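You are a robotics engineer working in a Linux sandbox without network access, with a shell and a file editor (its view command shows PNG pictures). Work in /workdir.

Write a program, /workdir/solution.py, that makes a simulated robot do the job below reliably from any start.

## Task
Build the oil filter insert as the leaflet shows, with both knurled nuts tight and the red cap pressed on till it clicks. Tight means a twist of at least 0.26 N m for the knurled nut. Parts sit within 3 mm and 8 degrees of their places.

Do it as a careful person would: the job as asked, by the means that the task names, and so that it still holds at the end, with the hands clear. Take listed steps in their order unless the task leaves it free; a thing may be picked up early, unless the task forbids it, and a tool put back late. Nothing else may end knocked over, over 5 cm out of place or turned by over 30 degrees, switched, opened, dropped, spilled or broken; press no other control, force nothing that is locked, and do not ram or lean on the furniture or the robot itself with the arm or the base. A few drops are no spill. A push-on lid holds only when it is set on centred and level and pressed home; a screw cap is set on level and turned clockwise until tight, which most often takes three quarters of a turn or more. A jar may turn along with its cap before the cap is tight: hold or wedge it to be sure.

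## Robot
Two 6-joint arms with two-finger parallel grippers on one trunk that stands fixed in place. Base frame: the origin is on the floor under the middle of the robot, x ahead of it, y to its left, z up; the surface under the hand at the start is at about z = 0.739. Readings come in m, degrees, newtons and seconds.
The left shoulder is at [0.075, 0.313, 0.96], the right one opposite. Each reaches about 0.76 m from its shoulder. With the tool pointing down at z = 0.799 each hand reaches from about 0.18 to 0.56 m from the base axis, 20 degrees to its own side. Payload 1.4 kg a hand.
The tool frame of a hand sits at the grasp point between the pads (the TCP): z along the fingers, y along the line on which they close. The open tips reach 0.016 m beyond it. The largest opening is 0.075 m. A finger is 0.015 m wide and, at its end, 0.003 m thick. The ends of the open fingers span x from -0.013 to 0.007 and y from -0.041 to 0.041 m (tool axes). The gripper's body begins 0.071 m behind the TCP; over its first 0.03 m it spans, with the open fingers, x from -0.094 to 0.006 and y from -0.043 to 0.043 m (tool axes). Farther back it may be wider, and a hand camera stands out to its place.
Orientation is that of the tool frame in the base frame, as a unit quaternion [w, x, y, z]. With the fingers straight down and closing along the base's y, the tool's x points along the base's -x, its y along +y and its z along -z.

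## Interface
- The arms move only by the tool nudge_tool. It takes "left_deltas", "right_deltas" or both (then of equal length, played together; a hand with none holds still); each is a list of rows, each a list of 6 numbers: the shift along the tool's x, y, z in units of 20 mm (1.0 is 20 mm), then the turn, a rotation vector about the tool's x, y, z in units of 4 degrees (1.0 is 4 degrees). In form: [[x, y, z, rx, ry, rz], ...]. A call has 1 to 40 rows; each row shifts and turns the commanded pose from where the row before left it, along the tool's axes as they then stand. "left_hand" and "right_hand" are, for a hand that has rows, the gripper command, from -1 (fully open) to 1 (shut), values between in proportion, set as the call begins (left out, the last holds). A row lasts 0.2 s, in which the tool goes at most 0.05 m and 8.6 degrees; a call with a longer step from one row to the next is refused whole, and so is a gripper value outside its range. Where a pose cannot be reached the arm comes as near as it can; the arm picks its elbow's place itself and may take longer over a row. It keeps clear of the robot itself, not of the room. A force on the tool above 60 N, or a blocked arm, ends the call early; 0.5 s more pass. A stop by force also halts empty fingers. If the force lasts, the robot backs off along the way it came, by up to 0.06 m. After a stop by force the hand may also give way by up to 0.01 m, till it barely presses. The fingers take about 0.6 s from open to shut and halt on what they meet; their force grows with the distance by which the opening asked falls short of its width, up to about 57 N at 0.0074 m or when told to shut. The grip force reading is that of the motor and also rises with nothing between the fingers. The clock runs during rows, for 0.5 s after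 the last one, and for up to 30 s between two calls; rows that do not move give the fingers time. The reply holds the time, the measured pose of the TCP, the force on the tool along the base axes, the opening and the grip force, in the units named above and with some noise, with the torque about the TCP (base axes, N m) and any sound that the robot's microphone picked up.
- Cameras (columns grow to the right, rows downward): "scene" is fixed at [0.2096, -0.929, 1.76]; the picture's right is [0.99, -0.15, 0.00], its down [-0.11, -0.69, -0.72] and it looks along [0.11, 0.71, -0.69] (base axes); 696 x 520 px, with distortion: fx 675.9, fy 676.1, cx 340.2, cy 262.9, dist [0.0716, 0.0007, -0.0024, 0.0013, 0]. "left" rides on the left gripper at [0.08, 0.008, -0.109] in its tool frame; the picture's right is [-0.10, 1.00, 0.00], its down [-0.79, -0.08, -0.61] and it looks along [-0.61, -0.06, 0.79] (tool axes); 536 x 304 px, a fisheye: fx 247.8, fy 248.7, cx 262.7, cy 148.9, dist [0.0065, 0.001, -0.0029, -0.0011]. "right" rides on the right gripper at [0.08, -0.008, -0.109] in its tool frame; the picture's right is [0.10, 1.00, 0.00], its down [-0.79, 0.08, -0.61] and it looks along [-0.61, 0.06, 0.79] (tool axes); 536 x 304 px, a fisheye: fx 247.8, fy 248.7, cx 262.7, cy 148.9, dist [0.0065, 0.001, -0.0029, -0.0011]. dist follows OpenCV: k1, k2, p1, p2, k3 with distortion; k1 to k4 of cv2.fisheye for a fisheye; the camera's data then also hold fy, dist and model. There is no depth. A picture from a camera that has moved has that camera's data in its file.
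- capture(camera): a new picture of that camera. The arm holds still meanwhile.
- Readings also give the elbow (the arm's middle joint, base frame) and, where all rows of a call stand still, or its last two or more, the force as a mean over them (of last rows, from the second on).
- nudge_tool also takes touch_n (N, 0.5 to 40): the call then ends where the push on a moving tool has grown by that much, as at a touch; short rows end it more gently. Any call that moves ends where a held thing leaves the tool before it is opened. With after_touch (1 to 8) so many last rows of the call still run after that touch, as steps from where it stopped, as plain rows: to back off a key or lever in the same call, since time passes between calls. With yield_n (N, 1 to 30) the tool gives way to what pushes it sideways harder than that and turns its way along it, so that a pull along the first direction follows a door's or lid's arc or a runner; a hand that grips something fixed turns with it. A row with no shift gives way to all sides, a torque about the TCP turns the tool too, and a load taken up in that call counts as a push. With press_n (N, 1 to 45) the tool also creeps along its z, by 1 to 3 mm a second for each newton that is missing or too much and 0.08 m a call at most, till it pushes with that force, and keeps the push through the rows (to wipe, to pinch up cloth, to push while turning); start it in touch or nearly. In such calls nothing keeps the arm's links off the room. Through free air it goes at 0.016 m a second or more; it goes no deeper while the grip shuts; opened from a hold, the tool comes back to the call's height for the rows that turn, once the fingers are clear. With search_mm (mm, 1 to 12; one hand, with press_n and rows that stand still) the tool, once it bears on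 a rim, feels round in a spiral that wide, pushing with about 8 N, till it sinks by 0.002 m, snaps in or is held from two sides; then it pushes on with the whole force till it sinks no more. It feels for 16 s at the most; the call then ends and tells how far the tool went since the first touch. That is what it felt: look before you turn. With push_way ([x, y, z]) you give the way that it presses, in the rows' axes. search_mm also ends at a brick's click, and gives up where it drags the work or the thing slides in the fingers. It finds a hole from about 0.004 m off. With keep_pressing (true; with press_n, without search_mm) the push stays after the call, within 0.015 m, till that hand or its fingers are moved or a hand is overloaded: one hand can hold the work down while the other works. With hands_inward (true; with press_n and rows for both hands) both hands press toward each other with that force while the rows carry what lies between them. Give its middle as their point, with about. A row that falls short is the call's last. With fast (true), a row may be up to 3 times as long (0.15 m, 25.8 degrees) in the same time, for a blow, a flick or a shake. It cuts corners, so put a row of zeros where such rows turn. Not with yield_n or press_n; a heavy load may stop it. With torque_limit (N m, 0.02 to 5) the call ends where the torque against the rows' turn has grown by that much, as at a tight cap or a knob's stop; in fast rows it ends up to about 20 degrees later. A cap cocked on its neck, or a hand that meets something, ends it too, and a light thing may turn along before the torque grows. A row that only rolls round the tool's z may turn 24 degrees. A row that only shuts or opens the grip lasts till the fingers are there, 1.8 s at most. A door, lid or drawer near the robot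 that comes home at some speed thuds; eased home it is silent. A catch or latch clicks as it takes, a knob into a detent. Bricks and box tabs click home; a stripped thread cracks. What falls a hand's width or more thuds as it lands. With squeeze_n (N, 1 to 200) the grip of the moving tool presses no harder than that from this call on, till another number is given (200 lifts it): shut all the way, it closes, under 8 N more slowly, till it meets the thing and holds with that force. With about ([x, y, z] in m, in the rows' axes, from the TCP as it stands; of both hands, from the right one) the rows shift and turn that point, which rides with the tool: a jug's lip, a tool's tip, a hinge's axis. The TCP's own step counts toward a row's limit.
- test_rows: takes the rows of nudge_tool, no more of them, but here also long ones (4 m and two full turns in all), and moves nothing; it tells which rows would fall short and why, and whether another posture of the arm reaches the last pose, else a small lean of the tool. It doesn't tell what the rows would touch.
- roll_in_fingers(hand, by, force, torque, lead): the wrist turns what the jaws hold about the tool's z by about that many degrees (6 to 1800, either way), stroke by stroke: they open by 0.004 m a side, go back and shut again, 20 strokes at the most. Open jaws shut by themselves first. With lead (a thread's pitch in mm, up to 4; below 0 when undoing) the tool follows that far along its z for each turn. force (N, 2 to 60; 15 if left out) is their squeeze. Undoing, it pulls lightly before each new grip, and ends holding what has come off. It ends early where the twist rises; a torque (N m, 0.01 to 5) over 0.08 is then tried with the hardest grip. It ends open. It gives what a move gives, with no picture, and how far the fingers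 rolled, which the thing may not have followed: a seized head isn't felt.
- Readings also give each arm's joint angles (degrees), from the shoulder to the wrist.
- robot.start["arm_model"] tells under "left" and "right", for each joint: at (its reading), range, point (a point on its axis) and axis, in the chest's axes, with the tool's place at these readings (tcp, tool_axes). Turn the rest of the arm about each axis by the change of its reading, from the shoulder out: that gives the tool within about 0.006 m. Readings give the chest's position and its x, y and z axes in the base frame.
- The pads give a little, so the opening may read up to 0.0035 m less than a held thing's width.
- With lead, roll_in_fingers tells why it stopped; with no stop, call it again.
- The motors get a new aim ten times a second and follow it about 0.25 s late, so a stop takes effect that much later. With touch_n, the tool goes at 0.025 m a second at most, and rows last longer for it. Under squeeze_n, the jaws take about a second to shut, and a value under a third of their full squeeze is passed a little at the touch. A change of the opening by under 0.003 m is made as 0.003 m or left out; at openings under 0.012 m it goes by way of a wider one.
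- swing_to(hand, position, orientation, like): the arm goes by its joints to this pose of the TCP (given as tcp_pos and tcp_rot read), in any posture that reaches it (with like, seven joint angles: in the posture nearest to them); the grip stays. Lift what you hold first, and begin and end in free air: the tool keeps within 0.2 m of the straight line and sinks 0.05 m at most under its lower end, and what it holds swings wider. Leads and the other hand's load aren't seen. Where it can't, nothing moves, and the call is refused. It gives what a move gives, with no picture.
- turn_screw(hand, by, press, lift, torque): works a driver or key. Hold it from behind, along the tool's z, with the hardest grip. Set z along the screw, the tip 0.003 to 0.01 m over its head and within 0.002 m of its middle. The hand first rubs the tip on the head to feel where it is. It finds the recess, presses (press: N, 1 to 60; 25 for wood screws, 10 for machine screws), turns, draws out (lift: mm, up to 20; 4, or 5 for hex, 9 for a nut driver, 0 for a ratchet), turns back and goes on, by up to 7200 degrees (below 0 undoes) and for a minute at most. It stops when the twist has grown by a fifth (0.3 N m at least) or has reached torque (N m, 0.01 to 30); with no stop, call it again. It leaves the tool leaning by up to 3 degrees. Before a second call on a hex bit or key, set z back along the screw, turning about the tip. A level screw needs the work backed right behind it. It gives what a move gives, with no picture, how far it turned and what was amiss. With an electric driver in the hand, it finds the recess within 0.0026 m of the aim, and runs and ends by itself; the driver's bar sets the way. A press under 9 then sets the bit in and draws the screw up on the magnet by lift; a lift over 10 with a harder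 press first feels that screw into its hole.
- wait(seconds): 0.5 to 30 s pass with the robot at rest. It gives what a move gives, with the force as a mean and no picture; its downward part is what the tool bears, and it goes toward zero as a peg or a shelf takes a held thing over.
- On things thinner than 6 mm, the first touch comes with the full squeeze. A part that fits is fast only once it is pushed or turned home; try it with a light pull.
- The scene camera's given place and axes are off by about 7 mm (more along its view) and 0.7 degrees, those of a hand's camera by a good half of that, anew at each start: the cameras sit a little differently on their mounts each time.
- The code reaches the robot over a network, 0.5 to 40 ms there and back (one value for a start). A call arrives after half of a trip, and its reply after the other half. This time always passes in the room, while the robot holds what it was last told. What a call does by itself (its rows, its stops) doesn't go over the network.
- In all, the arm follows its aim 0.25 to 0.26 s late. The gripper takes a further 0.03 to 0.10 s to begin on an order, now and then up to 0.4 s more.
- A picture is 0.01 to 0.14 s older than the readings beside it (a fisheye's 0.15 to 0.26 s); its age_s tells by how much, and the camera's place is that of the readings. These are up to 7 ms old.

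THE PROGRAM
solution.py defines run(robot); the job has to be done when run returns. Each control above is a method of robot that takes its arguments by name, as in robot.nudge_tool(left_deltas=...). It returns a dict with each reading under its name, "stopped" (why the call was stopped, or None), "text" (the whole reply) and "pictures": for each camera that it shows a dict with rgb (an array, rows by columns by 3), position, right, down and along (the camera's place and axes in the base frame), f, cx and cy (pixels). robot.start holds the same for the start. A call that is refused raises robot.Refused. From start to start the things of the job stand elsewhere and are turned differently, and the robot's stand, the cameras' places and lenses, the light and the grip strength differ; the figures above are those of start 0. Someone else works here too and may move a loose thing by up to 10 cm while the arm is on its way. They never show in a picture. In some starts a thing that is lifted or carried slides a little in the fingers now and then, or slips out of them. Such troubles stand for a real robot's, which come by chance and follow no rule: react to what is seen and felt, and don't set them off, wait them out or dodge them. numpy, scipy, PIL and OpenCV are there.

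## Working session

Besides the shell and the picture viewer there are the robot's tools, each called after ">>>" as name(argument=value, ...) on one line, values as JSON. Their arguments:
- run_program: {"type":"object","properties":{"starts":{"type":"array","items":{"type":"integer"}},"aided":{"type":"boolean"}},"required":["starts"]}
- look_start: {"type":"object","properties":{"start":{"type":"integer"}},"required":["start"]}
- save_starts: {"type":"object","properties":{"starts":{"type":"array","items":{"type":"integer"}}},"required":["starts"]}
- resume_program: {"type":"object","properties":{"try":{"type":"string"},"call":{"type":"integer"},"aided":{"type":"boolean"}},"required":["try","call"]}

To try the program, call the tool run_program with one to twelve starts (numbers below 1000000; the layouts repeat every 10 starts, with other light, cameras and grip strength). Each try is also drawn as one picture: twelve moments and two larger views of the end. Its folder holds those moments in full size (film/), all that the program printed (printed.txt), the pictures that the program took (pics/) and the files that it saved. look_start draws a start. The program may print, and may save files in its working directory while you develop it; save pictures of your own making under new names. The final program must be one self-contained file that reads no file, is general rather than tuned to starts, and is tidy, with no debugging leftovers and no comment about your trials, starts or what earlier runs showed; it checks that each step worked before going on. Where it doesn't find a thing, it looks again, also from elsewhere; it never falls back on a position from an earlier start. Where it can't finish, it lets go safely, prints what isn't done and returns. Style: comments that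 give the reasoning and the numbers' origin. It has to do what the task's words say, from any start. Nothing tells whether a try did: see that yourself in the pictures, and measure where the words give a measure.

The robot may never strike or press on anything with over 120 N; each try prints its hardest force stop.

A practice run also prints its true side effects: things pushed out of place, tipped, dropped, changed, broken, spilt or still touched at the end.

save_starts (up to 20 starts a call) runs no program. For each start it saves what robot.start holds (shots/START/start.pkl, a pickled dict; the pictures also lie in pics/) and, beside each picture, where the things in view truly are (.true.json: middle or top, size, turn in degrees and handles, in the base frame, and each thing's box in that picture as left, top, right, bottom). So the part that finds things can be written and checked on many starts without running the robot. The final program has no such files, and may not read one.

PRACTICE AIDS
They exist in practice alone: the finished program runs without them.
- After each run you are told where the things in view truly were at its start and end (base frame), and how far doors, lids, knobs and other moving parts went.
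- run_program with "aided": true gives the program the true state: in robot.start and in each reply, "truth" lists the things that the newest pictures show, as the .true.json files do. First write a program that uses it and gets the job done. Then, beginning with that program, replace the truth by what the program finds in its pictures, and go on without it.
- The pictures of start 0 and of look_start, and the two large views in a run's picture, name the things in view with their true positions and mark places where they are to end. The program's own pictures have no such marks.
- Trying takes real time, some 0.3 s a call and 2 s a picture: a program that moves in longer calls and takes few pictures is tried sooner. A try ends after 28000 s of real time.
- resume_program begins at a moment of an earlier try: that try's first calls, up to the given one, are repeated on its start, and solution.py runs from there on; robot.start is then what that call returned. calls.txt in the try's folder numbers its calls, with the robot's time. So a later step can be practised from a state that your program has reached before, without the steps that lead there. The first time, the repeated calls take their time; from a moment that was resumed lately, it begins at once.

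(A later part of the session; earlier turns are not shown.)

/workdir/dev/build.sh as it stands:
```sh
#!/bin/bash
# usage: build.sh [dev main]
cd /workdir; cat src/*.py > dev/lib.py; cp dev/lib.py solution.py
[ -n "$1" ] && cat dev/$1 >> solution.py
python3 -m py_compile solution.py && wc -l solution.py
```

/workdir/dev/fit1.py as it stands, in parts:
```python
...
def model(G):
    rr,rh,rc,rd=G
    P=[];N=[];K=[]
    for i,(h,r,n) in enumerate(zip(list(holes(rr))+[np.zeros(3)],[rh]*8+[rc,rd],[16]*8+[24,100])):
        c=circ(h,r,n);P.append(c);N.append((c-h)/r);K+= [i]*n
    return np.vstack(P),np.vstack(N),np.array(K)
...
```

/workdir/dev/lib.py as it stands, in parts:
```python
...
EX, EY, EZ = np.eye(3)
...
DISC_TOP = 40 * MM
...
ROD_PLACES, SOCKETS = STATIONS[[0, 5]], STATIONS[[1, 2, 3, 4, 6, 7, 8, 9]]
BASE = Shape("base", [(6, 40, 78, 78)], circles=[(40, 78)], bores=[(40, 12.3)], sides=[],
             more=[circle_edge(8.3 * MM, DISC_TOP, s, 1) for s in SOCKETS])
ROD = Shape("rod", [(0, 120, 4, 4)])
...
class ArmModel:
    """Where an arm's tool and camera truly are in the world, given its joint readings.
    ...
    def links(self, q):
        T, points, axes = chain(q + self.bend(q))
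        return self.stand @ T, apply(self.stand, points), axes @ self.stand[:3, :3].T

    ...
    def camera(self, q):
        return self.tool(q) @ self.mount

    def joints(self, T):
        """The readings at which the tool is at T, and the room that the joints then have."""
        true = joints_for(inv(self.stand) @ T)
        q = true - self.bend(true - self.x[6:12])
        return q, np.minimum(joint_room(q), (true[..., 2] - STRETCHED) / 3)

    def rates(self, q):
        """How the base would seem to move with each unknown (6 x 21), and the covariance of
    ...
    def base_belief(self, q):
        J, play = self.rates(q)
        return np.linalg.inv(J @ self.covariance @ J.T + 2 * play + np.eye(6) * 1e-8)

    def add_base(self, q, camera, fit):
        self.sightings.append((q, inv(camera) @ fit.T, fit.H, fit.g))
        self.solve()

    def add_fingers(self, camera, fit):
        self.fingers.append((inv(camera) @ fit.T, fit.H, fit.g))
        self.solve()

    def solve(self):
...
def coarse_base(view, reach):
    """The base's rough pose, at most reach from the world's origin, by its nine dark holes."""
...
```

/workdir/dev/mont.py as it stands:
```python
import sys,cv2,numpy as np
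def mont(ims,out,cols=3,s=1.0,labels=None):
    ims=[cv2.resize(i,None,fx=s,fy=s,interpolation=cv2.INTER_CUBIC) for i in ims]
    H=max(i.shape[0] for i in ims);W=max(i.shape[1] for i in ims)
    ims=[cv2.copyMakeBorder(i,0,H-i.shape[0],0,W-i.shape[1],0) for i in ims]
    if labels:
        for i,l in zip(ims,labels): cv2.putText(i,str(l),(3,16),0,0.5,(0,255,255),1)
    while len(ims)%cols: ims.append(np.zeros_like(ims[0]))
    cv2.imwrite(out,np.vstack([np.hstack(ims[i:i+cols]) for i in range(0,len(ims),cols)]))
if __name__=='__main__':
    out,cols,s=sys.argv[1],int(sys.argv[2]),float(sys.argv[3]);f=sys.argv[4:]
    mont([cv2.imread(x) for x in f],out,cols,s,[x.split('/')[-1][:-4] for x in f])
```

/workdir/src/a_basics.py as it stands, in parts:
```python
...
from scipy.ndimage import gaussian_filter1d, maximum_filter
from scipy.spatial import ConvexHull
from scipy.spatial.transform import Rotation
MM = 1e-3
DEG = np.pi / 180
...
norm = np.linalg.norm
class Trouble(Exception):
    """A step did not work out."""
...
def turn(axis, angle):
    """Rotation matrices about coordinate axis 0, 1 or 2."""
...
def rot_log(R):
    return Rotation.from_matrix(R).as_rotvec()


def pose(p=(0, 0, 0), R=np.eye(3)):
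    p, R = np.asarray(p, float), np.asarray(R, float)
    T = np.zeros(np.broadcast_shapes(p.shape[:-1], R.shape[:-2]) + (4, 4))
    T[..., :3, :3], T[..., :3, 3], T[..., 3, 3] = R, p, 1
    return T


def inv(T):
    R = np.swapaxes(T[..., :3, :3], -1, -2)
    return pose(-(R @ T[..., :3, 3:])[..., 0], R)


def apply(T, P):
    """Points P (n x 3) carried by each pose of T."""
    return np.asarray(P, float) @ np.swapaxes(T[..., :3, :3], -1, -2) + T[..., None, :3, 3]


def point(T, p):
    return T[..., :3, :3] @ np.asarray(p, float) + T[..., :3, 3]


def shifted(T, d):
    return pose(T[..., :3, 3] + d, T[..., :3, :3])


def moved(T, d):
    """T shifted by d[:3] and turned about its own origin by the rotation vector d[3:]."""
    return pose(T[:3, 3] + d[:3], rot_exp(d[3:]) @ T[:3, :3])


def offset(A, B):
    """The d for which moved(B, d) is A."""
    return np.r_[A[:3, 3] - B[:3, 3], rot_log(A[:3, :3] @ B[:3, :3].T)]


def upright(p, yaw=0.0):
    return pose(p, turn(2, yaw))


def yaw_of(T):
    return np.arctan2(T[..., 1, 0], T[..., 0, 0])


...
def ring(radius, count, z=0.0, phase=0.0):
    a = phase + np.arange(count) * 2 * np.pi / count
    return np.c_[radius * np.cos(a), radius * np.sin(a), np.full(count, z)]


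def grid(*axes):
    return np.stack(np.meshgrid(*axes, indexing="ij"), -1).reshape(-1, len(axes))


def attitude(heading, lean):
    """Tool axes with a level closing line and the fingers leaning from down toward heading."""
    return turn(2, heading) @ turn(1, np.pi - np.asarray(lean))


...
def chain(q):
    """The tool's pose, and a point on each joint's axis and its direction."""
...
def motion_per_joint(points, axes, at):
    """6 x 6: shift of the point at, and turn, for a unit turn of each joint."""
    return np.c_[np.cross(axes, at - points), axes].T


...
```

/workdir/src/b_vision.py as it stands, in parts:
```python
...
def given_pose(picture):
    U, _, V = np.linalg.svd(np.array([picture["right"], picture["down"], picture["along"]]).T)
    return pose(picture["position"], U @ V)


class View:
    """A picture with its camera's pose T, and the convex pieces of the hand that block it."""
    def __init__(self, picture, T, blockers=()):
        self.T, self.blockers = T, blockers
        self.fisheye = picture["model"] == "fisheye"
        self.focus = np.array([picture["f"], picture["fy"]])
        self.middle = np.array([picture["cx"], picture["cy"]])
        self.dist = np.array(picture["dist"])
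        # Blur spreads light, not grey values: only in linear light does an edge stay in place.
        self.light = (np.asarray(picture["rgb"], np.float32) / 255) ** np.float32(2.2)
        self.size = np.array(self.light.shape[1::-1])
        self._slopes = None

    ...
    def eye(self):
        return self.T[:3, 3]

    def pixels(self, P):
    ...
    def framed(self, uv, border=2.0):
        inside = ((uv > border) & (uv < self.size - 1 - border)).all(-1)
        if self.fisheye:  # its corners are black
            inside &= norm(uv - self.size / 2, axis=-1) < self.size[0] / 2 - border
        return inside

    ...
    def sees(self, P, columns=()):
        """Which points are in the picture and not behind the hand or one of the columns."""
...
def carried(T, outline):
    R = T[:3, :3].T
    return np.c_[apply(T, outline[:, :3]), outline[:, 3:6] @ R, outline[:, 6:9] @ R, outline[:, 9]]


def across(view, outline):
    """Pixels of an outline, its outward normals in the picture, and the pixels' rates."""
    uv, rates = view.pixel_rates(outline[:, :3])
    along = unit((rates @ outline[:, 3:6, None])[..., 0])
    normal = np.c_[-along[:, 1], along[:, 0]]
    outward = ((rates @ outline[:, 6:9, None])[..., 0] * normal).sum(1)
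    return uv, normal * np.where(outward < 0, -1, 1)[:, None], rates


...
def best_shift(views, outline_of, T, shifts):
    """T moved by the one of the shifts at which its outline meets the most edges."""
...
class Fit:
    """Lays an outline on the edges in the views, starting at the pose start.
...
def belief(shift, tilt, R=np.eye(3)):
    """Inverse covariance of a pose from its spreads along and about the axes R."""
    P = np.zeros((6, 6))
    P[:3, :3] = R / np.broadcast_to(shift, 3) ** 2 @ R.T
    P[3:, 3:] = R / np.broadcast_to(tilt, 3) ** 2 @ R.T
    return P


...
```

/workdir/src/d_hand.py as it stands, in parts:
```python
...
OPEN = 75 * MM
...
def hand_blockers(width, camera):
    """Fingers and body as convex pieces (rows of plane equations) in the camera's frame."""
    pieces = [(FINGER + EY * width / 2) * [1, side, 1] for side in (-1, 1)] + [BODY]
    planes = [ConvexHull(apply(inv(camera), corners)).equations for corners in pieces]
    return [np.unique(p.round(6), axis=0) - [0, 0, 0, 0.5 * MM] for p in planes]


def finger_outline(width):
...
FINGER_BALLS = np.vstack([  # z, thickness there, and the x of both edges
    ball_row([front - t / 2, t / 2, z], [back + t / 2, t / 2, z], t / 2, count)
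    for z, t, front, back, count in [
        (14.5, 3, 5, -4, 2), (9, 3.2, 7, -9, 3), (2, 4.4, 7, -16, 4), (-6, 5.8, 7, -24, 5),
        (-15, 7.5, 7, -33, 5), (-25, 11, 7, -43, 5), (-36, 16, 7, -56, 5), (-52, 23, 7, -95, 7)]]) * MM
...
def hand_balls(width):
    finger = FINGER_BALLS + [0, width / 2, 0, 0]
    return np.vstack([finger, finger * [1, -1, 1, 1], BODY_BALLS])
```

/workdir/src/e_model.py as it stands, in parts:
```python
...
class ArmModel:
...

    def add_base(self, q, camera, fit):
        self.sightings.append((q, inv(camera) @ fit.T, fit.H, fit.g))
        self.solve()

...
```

View /workdir/tmp/m.png

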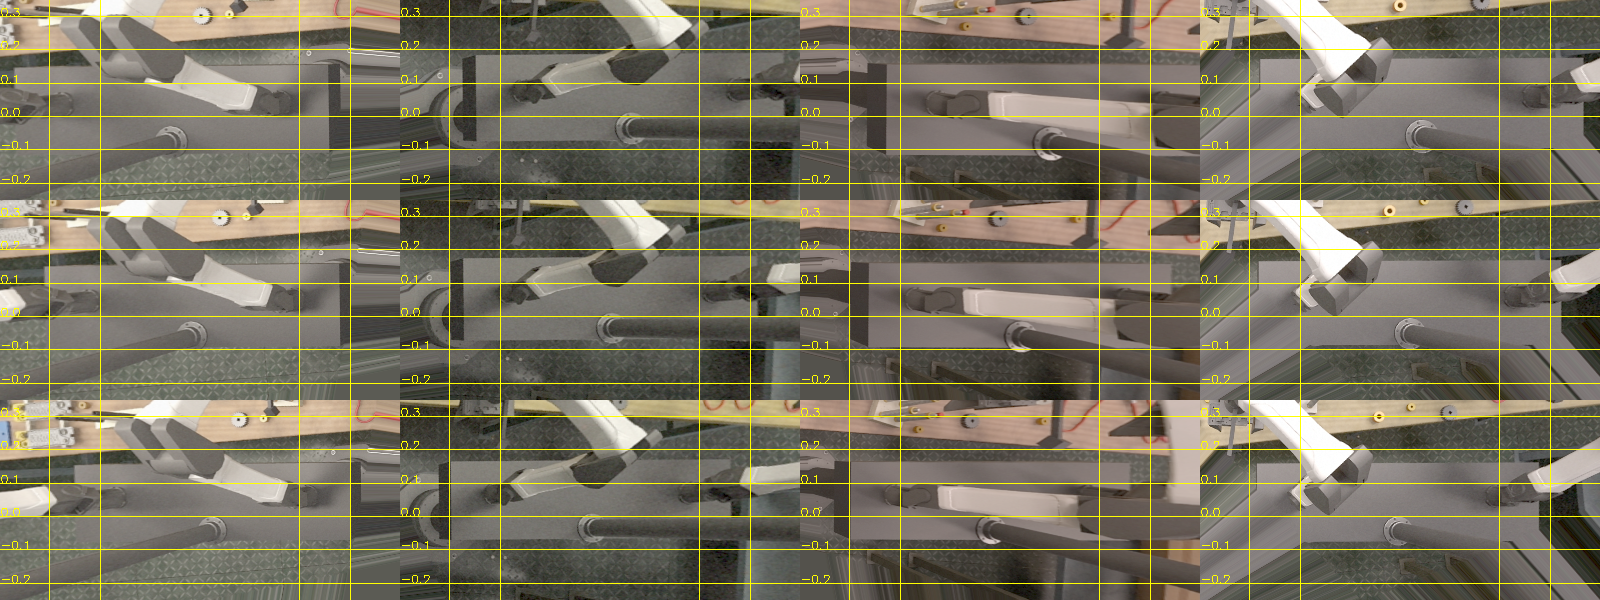

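```bash
cd /workdir; cat > src/f_arm.py <<'E'

# ---------------------------------------------------------------- one arm

class Arm:
    """Moves one arm in the world. Postures q are joint readings, with the right arm's signs."""
    ROW_SHIFT, ROW_TURN = 28 * MM, 6 * DEG  # well inside a row's limits of 50 mm and 8.6 degrees
    REST = 3  # still rows at the end of a move; with fewer the arm is still swinging when read

    def __init__(self, robot, name, world):
        self.robot, self.name, self.side = robot, name, 1 if name == "left" else -1
        self.foot = np.array(robot.start["chest position"]) + [0.06, 0.3 * self.side, 0]
        self.read(robot.start)
        self.aim, self.opening = self.q, OPEN
        self.first_picture = robot.start["pictures"][name]
        mount = inv(self.read_pose) @ given_pose(self.first_picture)
        self.model = ArmModel(pose(self.foot - world), mount)
        self.held, self.grip = None, None  # the thing in the fingers, and its pose in the tool's frame

    def read(self, reply):
        """Takes in a reply. Joint angles and tool pose are both rounded, so they are merged."""
        self.reply = reply
        self.width = reply[self.name + "_width"]
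        w, *xyz = reply[self.name + "_tcp_rot"]
        self.read_pose = pose(reply[self.name + "_tcp_pos"], Rotation.from_quat([*xyz, w]).as_matrix())
        q = np.delete(reply[self.name + "_joint angles"], 2) * DEG
        if self.side > 0:
            q = q * [-1, 1, 1, 1, -1, -1] + [0, 0, 0, 0, np.pi, 0]
        T, points, axes = chain(q)
        J = motion_per_joint(points, axes, T[:3, 3])
        rounding = np.diag(np.r_[[0.1 * MM] * 3, [0.04 * DEG] * 3] ** 2) / (0.035 * DEG) ** 2
        self.q = q + J.T @ np.linalg.solve(J @ J.T + rounding, offset(self.read_pose, shifted(T, self.foot)))

    @property
    def tool(self):
        return self.model.tool(self.q)

    def send(self, postures, opening=None, **options):
        """One row for each posture. Returns why the robot stopped early, if it did."""
        if opening is not None:
            self.opening = opening
            options[self.name + "_hand"] = float(np.clip(1 - 2 * opening / OPEN, -1, 1))
        for first in range(0, len(postures), 40):
            part = np.vstack([self.aim, postures[first:first + 40]])
            T = chain(part)[0]
            steps = inv(T[:-1]) @ T[1:]
            rows = np.c_[steps[:, :3, 3] / (20 * MM), rot_log(steps[:, :3, :3]) / (4 * DEG)]
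            options[self.name + "_deltas"] = rows.round(5).tolist()
            self.read(self.robot.nudge_tool(**options))
            self.aim = part[-1]
            if self.reply["stopped"]:
                self.aim = self.q
                return self.reply["stopped"]
        return None

    def rest(self, rows=1, **options):
        return self.send([self.aim] * rows, **options)

    def rows_to(self, a, b):
        """Postures from a to b that start and end gently."""
        T = chain(np.linspace(a, b, 9))[0]
        steps = inv(T[:-1]) @ T[1:]
        count = 8 * max(norm(steps[:, :3, 3], axis=1).max() / self.ROW_SHIFT,
                        norm(rot_log(steps[:, :3, :3]), axis=1).max() / self.ROW_TURN)
        speed = np.r_[0.3, 0.7, np.ones(int(count)), 0.7, 0.3]
        return list(a + np.outer(np.cumsum(speed) / speed.sum(), b - a))

    def follow(self, corners, **options):
        """Goes through free air by way of these postures."""
        corners = [self.aim, *corners]
        rows = [q for a, b in zip(corners, corners[1:]) for q in self.rows_to(a, b)]
        stopped = self.send(rows + rows[-1:] * self.REST, **options)
        if not stopped and abs(self.q - self.aim).max() > 4 * DEG:
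            stopped, self.aim = "the arm fell short", self.q
        # The robot's own aim is not told, and rounding lets this copy of it drift.
        self.aim = self.aim + 0.3 * (self.q - self.aim)
        return stopped

    def line(self, T, start, step):
        """Postures along the straight line from the pose start to T."""
        d = offset(T, start)
        count = int(max(norm(d[:3]) / step, norm(d[3:]) / self.ROW_TURN) + 0.999) or 1
        q, room = self.model.joints(np.array([moved(start, d * k / count) for k in range(1, count + 1)]))
        if room.min() < -1 * DEG:
            raise Trouble(f"the {self.name} arm does not reach there")
        return list(q)

    def glide(self, T, step=8 * MM, **options):
        """Moves the aim along a straight line to T, by at most step a row."""
        rows = self.line(T, self.model.tool(self.aim), step)
        return self.send(rows + rows[-1:] * self.REST, **options)

    def settle(self, T, at=(0, 0, 0), within=0.6 * MM, tries=4):
        """Works against the joints' friction until the point at of the tool is where it is at T."""
        goal = self.model.joints(T)[0]
        for _ in range(tries):
            miss = (point(T, at) - point(self.tool, at)) * [1, 1, 0.5]
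            if norm(miss) < within:
                break
            # The aim never needs to lead by more than the friction's dead band.
            aim = self.q + np.clip(self.aim + goal - 2 * self.q, -1.2 * DEG, 1.2 * DEG)
            self.send([aim] * (1 + self.REST))

    def view(self, picture):
        return View(picture, self.model.camera(self.q), hand_blockers(self.width, self.model.mount))

    def look(self):
        """A new picture. It is a quarter of a second old, so the arm first stands that long."""
        self.read(self.robot.wait(seconds=0.5))
        return self.view(self.robot.capture(camera=self.name)["pictures"][self.name])

    def balls(self, q, width):
        """The hand, the arm's links and the held thing as balls in the world, for each posture."""
        T, points, _ = self.model.links(q)
        own = hand_balls(width)
        if self.held:
            load = self.held.shape.balls
            own = np.vstack([own, np.c_[apply(self.grip, load[:, :3]), load[:, 3]]])
        centres = np.concatenate([apply(T, own[:, :3]), LINK_BALLS @ points[..., 1:5, :]], -2)
        return centres, np.r_[own[:, 3], [45 * MM] * len(LINK_BALLS)]


# Balls on the links, as blends of shoulder, elbow, wrist and the hand's hub.
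LINK_BALLS = np.vstack([np.linspace([0.4, 0.6, 0, 0], [0, 1, 0, 0], 2),
                        np.linspace([0, 0.8, 0.2, 0], [0, 0, 1, 0], 5), [0, 0, 0.5, 0.5]])
E
cat > src/g_space.py <<'E'

# ---------------------------------------------------------------- clearance and routes
# What stands on the bench is a set of posts: upright boxes with rounded corners, given as rows of
# x, y, yaw, half length, half width, rounding radius and top. A round post has only a radius.

def post(centre, radius, top, half=(0, 0), yaw=0.0):
    return np.array([[centre[0], centre[1], yaw, *half, radius, top]])


def post_gaps(centres, radii, posts):
    """The least gap between each set of balls (sets x balls x 3) and each post, up to 4 cm."""
    gaps = np.full((len(centres), len(posts)), 40 * MM)
    x, y, z = np.moveaxis(centres.astype(np.float32), -1, 0)
    reach = (radii + 40 * MM).astype(np.float32)
    for k, (px, py, yaw, length, width, radius, top) in enumerate(posts.tolist()):
        size = reach + (radius + np.hypot(length, width))
        i, j = np.nonzero((z - reach < top) & (abs(x - px) < size) & (abs(y - py) < size))
        if len(i):
            dx, dy, up = x[i, j] - px, y[i, j] - py, z[i, j] - top
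            u = abs(dx * np.cos(yaw) + dy * np.sin(yaw)) - length
            v = abs(dy * np.cos(yaw) - dx * np.sin(yaw)) - width
            out = corner_gap(u, v) - radius
            np.minimum.at(gaps[:, k], i, corner_gap(out, up) - radii[j])
    return gaps


def corner_gap(u, v):
    return np.hypot(np.maximum(u, 0), np.maximum(v, 0)) + np.minimum(np.maximum(u, v), 0)


class Space:
    """The room that an arm has among the posts and beside the other arm."""
    APART = 30 * MM  # the robot stops short of its own limbs at about half of this

    def __init__(self, arm, posts, other=None):
        self.arm, self.posts = arm, posts
        self.others = None
        if other:
            centres, radii = other.balls(other.q, other.width)
            self.others = centres[radii > 7 * MM], radii[radii > 7 * MM] + self.APART

    def gaps(self, q, width):
        """For each posture: the gap to each post, under the fingers, under the rest, to the other arm."""
        centres, radii = self.arm.balls(q, width)
        under = centres[..., 2] - radii
        fingers = 2 * len(FINGER_BALLS)
        apart = np.full(len(q), 40 * MM)
        if self.others:
            big = radii > 7 * MM
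            between = cdist(centres[:, big].reshape(-1, 3), self.others[0]) - self.others[1]
            apart = (between.min(1).reshape(len(q), -1) - radii[big]).min(1)
        return np.c_[post_gaps(centres, radii, self.posts), under[:, :fingers].min(1),
                     under[:, fingers:].min(1), apart]

    def clearance(self, q, width):
        return self.gaps(np.atleast_2d(q), width).min(1)

    def route(self, goal, width, rng, margin=14 * MM):
        """Corner postures of a short clear way to goal, or None.

        The shortest way through a cloud of postures is tested leg by leg, and a leg that fails is
        struck out. Near its two ends the way may be as tight as these ends are.
        """
        ends = np.array([self.arm.aim, goal])
        tight = np.minimum(self.clearance(ends, width) - 2 * MM, margin)
        stride = lambda a, b: norm((a - b) * LEVERS, axis=-1)

        def clear(a, b):
            q = np.linspace(a, b, int(stride(a, b) / (10 * MM)) + 3)
            need = np.minimum((tight + 0.25 * stride(q[:, None], ends)).min(1), margin)
            return (self.clearance(q, width) >= need).all()

        if clear(*ends):
            return [goal]
        for count in (150, 600, 1500):
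            T = self.arm.model.tool(ends[0] + np.outer(rng.uniform(-0.3, 1.3, count).clip(0, 1), goal - ends[0]))
            size = rng.uniform(0.15, 1, (count, 1))
            shift = rng.uniform([-0.16, -0.1, -0.03], [0.03, 0.1, 0.22], (count, 3)) * size
            swing = Rotation.from_rotvec(rng.normal([0, -0.2, 0], [0.2, 0.3, 0.4], (count, 3)) * size)
            q, room = self.arm.model.joints(pose(T[:, :3, 3] + shift, swing.as_matrix() @ T[:, :3, :3]))
            q = q[room > 2 * DEG]
            nodes = np.vstack([ends, q[self.clearance(q, width) > margin + 3 * MM]])
            cost = stride(nodes[:, None], nodes) + 0.05  # each corner costs as much as 5 cm
            passed = set()
            for _ in range(250):
                before = dijkstra(cost, indices=1, return_predecessors=True)[1]
                way = [0]
                while before[way[-1]] >= 0:
                    way.append(before[way[-1]])
                if way[-1] != 1:
                    break
                for a, b in zip(way, way[1:]):
                    if (a, b) not in passed and not clear(nodes[a], nodes[b]):
                        cost[a, b] = cost[b, a] = 0  # no leg
                        break
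                    passed.add((a, b))
                else:
                    return list(nodes[way[1:]])
        return None


LEVERS = np.array([0.55, 0.5, 0.45, 0.28, 0.22, 0.14])  # about how far the hand goes with each joint
E
sed -i 's/^from scipy.spatial import ConvexHull/from scipy.sparse.csgraph import dijkstra\nfrom scipy.spatial import ConvexHull\nfrom scipy.spatial.distance import cdist/' src/a_basics.py
cat > src/h_bench.py <<'E'

# ---------------------------------------------------------------- the bench as the robot knows it

class Bench:
    """Both arms, what they have found on the bench, and the ways of looking at it."""
    FIRST_GUESS = np.array([0.53, 0.07, 0.737])  # the middle of the bench's work area, in the robot's frame
    ABOVE_ALL = 0.2  # the tallest part in its rack is 0.167 high

    def __init__(self, robot):
        self.rng = np.random.default_rng(0)
        self.arms = [Arm(robot, name, self.FIRST_GUESS) for name in ("left", "right")]
        self.things, self.racks, self.views = [], [], []

    def other(self, arm):
        return self.arms[arm is self.arms[0]]

    def posts(self, arm, without=()):
        stand = arm.model.stand
        # The robot's own platform is 0.24 x 0.84 m and ends 0.067 m under the shoulders.
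        platform = post(point(stand, [-0.02, -0.3 * arm.side, 0]), 20 * MM, stand[2, 3] - 0.05,
                        (0.12, 0.42), yaw_of(stand))
        if not self.things:
            return np.vstack([platform, post((0, 0), 2.0, self.ABOVE_ALL), post((0.6, 0), 0, 0.5, (0.5, 2))])
        return np.vstack([platform])

    def space(self, arm, without=()):
        return Space(arm, self.posts(arm, without), self.other(arm))

    def go(self, arm, goal, **options):
        corners = self.space(arm).route(goal, max(arm.width, options.get("opening", 0)), self.rng)
        if corners is None:
            raise Trouble(f"the {arm.name} arm finds no clear way")
        stopped = arm.follow(corners, **options)
        if stopped:
            raise Trouble(f"the {arm.name} arm was stopped: {stopped}")

    def outlooks(self, arm, low, high, count=4000):
        """Clear postures with the tool between the corners low and high, turned in many ways."""
        place = self.rng.uniform(low, high, (count, 3))
        away = place - arm.model.stand[:3, 3]
        swing, lean, roll = self.rng.uniform([-60, 0, -50], [60, 65, 50], (count, 3)).T * DEG
        R = attitude(np.arctan2(away[:, 1], away[:, 0]) + swing, lean) @ turn(2, roll)
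        q, room = arm.model.joints(pose(place, R))
        q = q[room > 4 * DEG]
        return q[self.space(arm).clearance(q, OPEN) > 20 * MM]

    def in_sight(self, arm, q, points, border=12):
        """Which points the hand's camera would have in its picture at each posture, and from how far."""
        lens = View(arm.first_picture, np.eye(4), hand_blockers(arm.width, arm.model.mount))
        seen = apply(inv(arm.model.camera(q)), points)
        sight = lens.framed(lens.pixels(seen), border)
        sight[sight] = lens.sees(seen[sight])
        return sight, norm(seen, axis=-1)

    def columns(self, without=()):
        """All that can hide something from a camera."""
        return np.vstack([ROD.columns(upright([*place, DISC_TOP]), MM) for place in ROD_PLACES])

    def sight_base(self, arm, view):
        """Improves the arm's model, and with it the view's pose, where the view shows the base."""
        prior, columns = arm.model.base_belief(arm.q), self.columns()
        doubt = np.sqrt(np.diag(np.linalg.inv(prior)))[:3].max()
        start = coarse_base(view, min(3 * doubt + 6 * MM, 0.15)) if doubt > 2 * MM else np.eye(4)
        fit = Fit([view], lambda v, T: BASE.outline(v, T, carry_columns(T, columns)), np.eye(4), prior, start,
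                  (7, 5, 3, 2, 1.5, 1.5) if doubt > 2 * MM else (3, 2, 1.5, 1.5))
        if fit.count < 60 or fit.support < 0.6:
            return False
        arm.model.add_base(arm.q, view.T, fit)
        view.T = arm.model.camera(arm.q)
        return True

    def sight_fingers(self, arm, views):
        """The fingers in the hand's own pictures tell how its camera sits."""
        own = [View(view.picture, arm.model.mount) for view in views]
        outline = lambda view, T: carried(T, finger_outline(arm.width))
        side = np.arange(-12, 13) * MM
        start, _ = best_shift(own[:3], outline, np.eye(4), grid(side, side, side[::2]))
        fit = Fit(own, outline, np.eye(4), belief(6 * MM, 0.6 * DEG), start)
        if fit.support < 0.5:
            raise Trouble(f"the {arm.name} camera does not show the fingers")
        arm.model.add_fingers(arm.model.mount, fit)

    def calibrate(self, arm, wanted=10):
        """Looks at the base from the postures that tell the most about the arm."""
        rim, views = ring(80 * MM, 8, DISC_TOP), []
        for attempt in range(3 * wanted):
            q = self.outlooks(arm, [-0.3, -0.35, 0.22], [0.06, 0.35, 0.36], 2500)
            found = len(arm.model.sightings)
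            # Until the base has been seen, its place is in doubt by a hand's width.
            sight, far = self.in_sight(arm, q, rim * (1 if found else [1.6, 2, 1]))
            steep = arm.model.camera(q)[:, 2, 3] - DISC_TOP > 0.62 * far.mean(1)
            merit = sight.sum(1) + 8 * (steep & (far.mean(1) < 0.42)) + self.rng.random(len(q))
            q = q[np.argsort(-merit)[:40 if found else 1]]
            gain = []
            for posture in q:
                J, play = arm.model.rates(posture)
                gain.append(np.linalg.slogdet(J @ arm.model.covariance @ J.T + play + np.eye(6) * 1e-7)[1]
                            - np.linalg.slogdet(play + np.eye(6) * 1e-7)[1] - norm((posture - arm.q) * LEVERS))
            self.go(arm, q[np.argmax(gain)])
            view = arm.look()
            if self.sight_base(arm, view):
                views.append((arm.q, view))
            if len(views) == wanted:
                break
        else:
            raise Trouble(f"the {arm.name} camera does not find the base")
        self.sight_fingers(arm, [view for _, view in views])
        self.views += [view for _, view in views]

    def survey(self, arm, spots, times=2, most=8):
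        """Takes pictures until each of the spots has been seen that many times from near by."""
        seen = np.zeros(len(spots))
        for view in self.views:
            seen += view.sees(spots, self.columns()) & (norm(spots - view.eye, axis=1) < 0.45)
        q = self.outlooks(arm, [-0.32, spots[:, 1].min() - 0.1, 0.22], [0.08, spots[:, 1].max() + 0.1, 0.34])
        sight, far = self.in_sight(arm, q, spots)
        sight &= (far < 0.45) & (arm.model.camera(q)[:, 2:3, 3] - spots[:, 2] > 0.55 * far)
        eyes = arm.model.camera(q)[:, :3, 3]
        for _ in range(most):
            gain = sight @ np.maximum(times - seen, 0) ** 2
            if gain.max() < 0.02 * len(spots):
                break
            best = np.argmax(gain * (1 - 0.3 * norm((q - arm.q) * LEVERS, axis=1)))
            self.go(arm, q[best])
            view = arm.look()
            self.sight_base(arm, view)
            self.views.append(view)
            seen += sight[best]
            sight[norm(eyes - eyes[best], axis=1) < 60 * MM] = False

    def stand_aside(self, arm):
        place = arm.model.stand[:3, 3] * [1, 1, 0] + [0.27, 0.17 * arm.side, 0.3]
        self.go(arm, arm.model.joints(pose(place, attitude(30 * DEG * arm.side, 25 * DEG)))[0])

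    def get_ready(self):
        for arm in self.arms:
            place = arm.tool[:3, 3]
            arm.glide(pose([*place[:2], max(place[2], 0.26)], attitude(0, 12 * DEG)), 20 * MM, opening=OPEN)
        for arm in self.arms:
            self.stand_aside(arm)
        for arm in self.arms:
            self.calibrate(arm)
            if arm is self.arms[0]:
                other = self.other(arm)
                other.model.given_stand = pose(point(arm.model.stand, other.foot - arm.foot))
                other.model.solve()
            ys = np.arange(0, 0.5, 0.04) * arm.side
            self.survey(arm, grid(np.arange(-0.24, 0.17, 0.04), ys, [0.015]))
            self.stand_aside(arm)
E
python3 - <<'E'
import re
p='/workdir/src/b_vision.py';s=open(p).read()
s=s.replace("self.T, self.blockers = T, blockers\n","self.picture, self.T, self.blockers = picture, T, blockers\n")
s=s.replace("def across(view","""def carry_columns(T, columns):
    return np.c_[apply(T, columns[:, :3]), columns[:, 3:6] @ T[:3, :3].T, columns[:, 6:]]


def across(view""")
open(p,'w').write(s)
E
cat > dev/fake.py <<'E'
"""kinematic stand-in for the robot: no pictures of use, only for crash testing planners"""
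E
cat > dev/rec.py <<'E'
import pickle,time,numpy as np
class Rec:
    """proxy that counts and logs the calls"""
    def __init__(s,robot,n=0): s._r=robot;s.start=robot.start;s.Refused=robot.Refused;s.n=n;s.log=[]
    def __getattr__(s,k):
        if k.startswith('_'): raise AttributeError(k)
        f=getattr(s._r,k)
        def call(**a):
            r=f(**a);s.n+=1
            s.log.append((s.n,k,a,{x:y for x,y in r.items() if x!='pictures'}));return r
        return call
E
cat > dev/main_survey.py <<'E'

def run(robot):
    import sys,pickle,time; sys.path.insert(0,'/workdir/dev')
    from rec import Rec
    np.set_printoptions(precision=2,suppress=True,linewidth=200)
    robot=Rec(robot);b=Bench(robot);t=time.process_time()
    try: b.get_ready()
    finally:
        print('cpu',time.process_time()-t,'views',len(b.views),[len(a.model.sightings) for a in b.arms])
        pickle.dump(dict(views=[(v.picture,v.T,v.blockers) for v in b.views],models=[a.model.__dict__ for a in b.arms],log=robot.log,truth=robot.start.get('truth')),open('survey.pkl','wb'))
E
dev/build.sh main_survey.py
```

```text
1001 solution.py
```

>>> run_program(starts=[0], aided=true)

```text
start 0: the program ran to its end; ended at 205 s after 99 calls; force stops 0; side effects: none; picture: runs/008_start0/film.png
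truly, at the start (base frame, m): filter candle middle [0.41, 0.287, 0.811], turned -86.0 degrees; filter candle middle [0.465, 0.291, 0.811], turned -86.0 degrees; filter candle middle [0.414, 0.231, 0.811], turned -86.0 degrees; filter candle middle [0.47, 0.235, 0.811], turned -86.0 degrees; filter candle middle [0.38, -0.123, 0.811], turned -89.0 degrees; filter candle middle [0.436, -0.122, 0.811], turned -89.0 degrees; filter candle middle [0.381, -0.179, 0.811], turned -89.0 degrees; filter candle middle [0.437, -0.178, 0.811], turned -89.0 degrees; distance tube middle [0.312, 0.464, 0.821], turned -84.0 degrees; distance tube middle [0.324, 0.348, 0.821], turned -84.0 degrees; bronze bush middle [0.312, 0.239, 0.754], turned -147.0 degrees; drive shaft middle [0.318, 0.406, 0.826], turned -84.0 degrees; top plate middle [0.48, -0.3, 0.75], turned -93.0 degrees; gear wheel middle [0.312, 0.013, 0.746], turned 176.0 degrees; retaining cap middle [0.409, 0.397, 0.747], turned -70.0 degrees; knurled nut middle [0.315, -0.076, 0.747], turned -8.0 degrees
truly, at the end (base frame, m): filter candle middle [0.41, 0.287, 0.811], turned -86.0 degrees; filter candle middle [0.465, 0.291, 0.811], turned -86.0 degrees; filter candle middle [0.414, 0.231, 0.811], turned -86.0 degrees; filter candle middle [0.47, 0.235, 0.811], turned -86.0 degrees; filter candle middle [0.38, -0.123, 0.811], turned -89.0 degrees; filter candle middle [0.436, -0.122, 0.811], turned -89.0 degrees; filter candle middle [0.381, -0.179, 0.811], turned -89.0 degrees; filter candle middle [0.437, -0.178, 0.811], turned -89.0 degrees; distance tube middle [0.312, 0.464, 0.821], turned -84.0 degrees; distance tube middle [0.324, 0.348, 0.821], turned -84.0 degrees; bronze bush middle [0.312,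 0.239, 0.754], turned -147.0 degrees; drive shaft middle [0.318, 0.406, 0.826], turned -84.0 degrees; top plate middle [0.48, -0.3, 0.75], turned -93.0 degrees; gear wheel middle [0.312, 0.013, 0.746], turned 176.0 degrees; retaining cap middle [0.409, 0.397, 0.747], turned -70.0 degrees; knurled nut middle [0.315, -0.076, 0.747], turned -8.0 degrees
cpu 5.362381276 views 31 [13, 13]
```

```bash
cd /workdir; python3 dev/mont.py tmp/m.png 6 0.6 $(ls runs/008_start0/pics/*_{left,right}.png | grep -v 000_); python3 - <<'E'
import pickle,sys
sys.path.insert(0,'dev')
d=pickle.load(open('runs/008_start0/survey.pkl','rb'))
for n,k,a,r in d['log']:
    t=r['text'].split('\n')
    x=[l for l in t if not l.startswith(('left','right','clock','chest'))]
    if x and n<12 or any('short' in l for l in x): print(n,k,[l[:200] for l in x])
print([ (k,list(r.keys())) for n,k,a,r in d['log'] if k=='capture'][0])
E
```

```text
7 capture ['taken']
10 capture ['taken']
('capture', ['stopped', 'text', 'taken', 'truth'])
```

View /workdir/tmp/m.png

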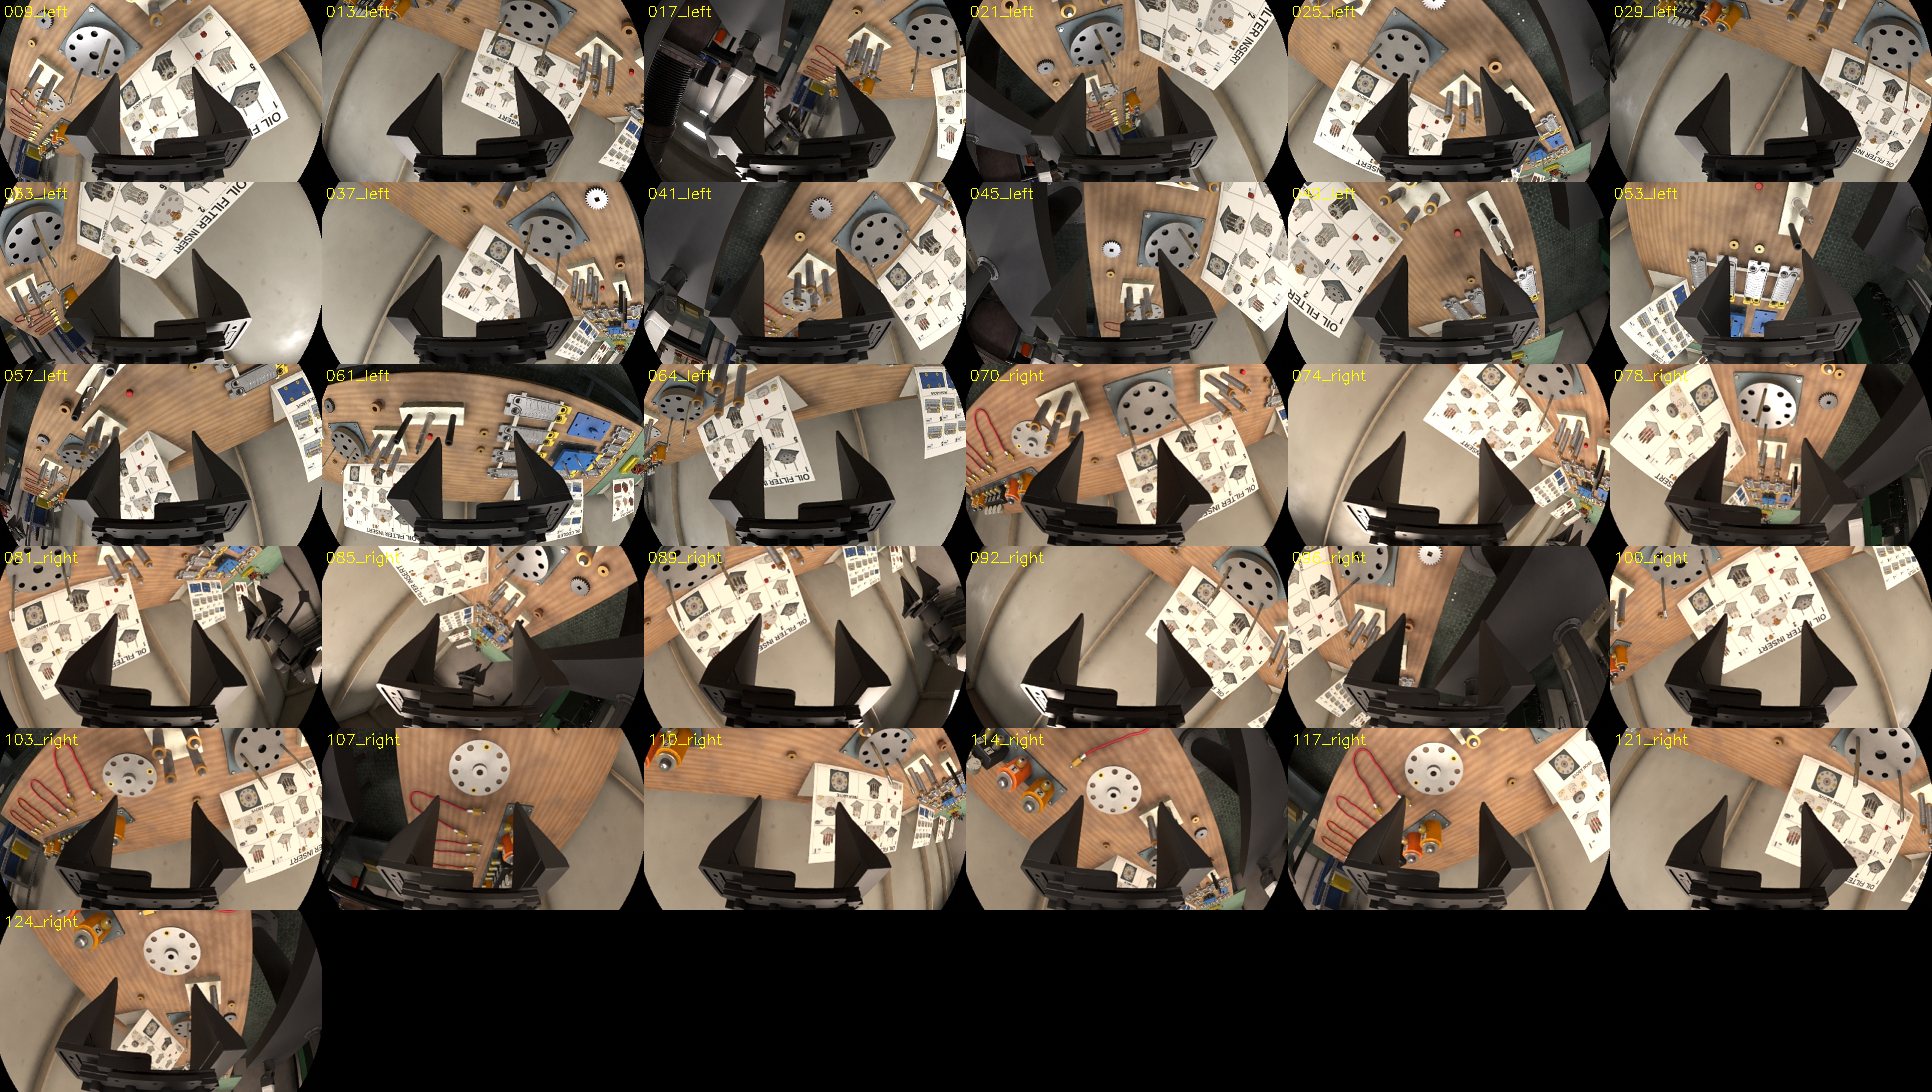

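```bash
cd /workdir; python3 - <<'E'
p='/workdir/src/h_bench.py';s=open(p).read()
a=s.index("    def outlooks(");b=s.index("    def in_sight(")
s=s[:a]+'''    def outlooks(self, arm, low, high, count=4000):
        """Postures with the tool between the corners low and high, turned in many ways."""
        place = self.rng.uniform(low, high, (count, 3))
        away = place - arm.model.stand[:3, 3]
        swing, lean, roll = self.rng.uniform([-60, 0, -50], [60, 65, 50], (count, 3)).T * DEG
        R = attitude(np.arctan2(away[:, 1], away[:, 0]) + swing, lean) @ turn(2, roll)
        q, room = arm.model.joints(pose(place, R))
        return q[room > 4 * DEG]

    def roomy(self, arm, q):
        return q[self.space(arm).clearance(q, OPEN) > 20 * MM]

'''+s[b:]
a=s.index("    def calibrate(");b=s.index("    def survey(")
s=s[:a]+'''    def calibrate(self, arm, wanted=9):
        """Looks at the base from the postures that tell the most about the arm."""
        views = []
        for _ in range(3 * wanted):
            # Until the base has been seen, its place is in doubt by a hand's width.
            rim = ring(80 * MM, 8, DISC_TOP) * (1 if views else [1.6, 2, 1])
            q = self.outlooks(arm, [-0.3, -0.35, 0.23], [0.06, 0.35, 0.36], 20000)
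            eye = arm.model.camera(q)[:, :3, 3] - DISC_TOP * EZ
            q = q[(norm(eye, axis=1) < 0.43) & (eye[:, 2] > 0.58 * norm(eye, axis=1))]
            q = self.roomy(arm, q[np.argsort(-self.in_sight(arm, q, rim)[0].sum(1))[:80]])
            q = q[:50 if views else 1]
            gain = [arm.model.news(posture) - norm((posture - arm.q) * LEVERS) for posture in q]
            self.go(arm, q[np.argmax(gain)])
            view = arm.look()
            if self.sight_base(arm, view):
                views.append((arm.q, view))
            if len(views) == wanted:
                break
        else:
            raise Trouble(f"the {arm.name} camera does not find the base")
        self.sight_fingers(arm, [view for _, view in views])
        for q, view in views:
            view.T = arm.model.camera(q)
            self.views.append(view)

'''+s[b:]
s=s.replace("""        q = self.outlooks(arm, [-0.32, spots[:, 1].min() - 0.1, 0.22], [0.08, spots[:, 1].max() + 0.1, 0.34])
""","""        low, high = spots[:, 1].min() - 0.1, spots[:, 1].max() + 0.1
        q = self.roomy(arm, self.outlooks(arm, [-0.32, low, 0.23], [0.08, high, 0.34]))
""")
open(p,'w').write(s)
p='/workdir/src/e_model.py';s=open(p).read()
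s=s.replace("    def add_base(",'''    def news(self, q):
        """How much a sighting of the base from q would tell."""
        J, play = self.rates(q)
        play += np.eye(6) * 1e-7
        return np.linalg.slogdet(J @ self.covariance @ J.T + play)[1] - np.linalg.slogdet(play)[1]

    def add_base(''')
open(p,'w').write(s)
E
dev/build.sh main_survey.py
```

```text
1008 solution.py
```

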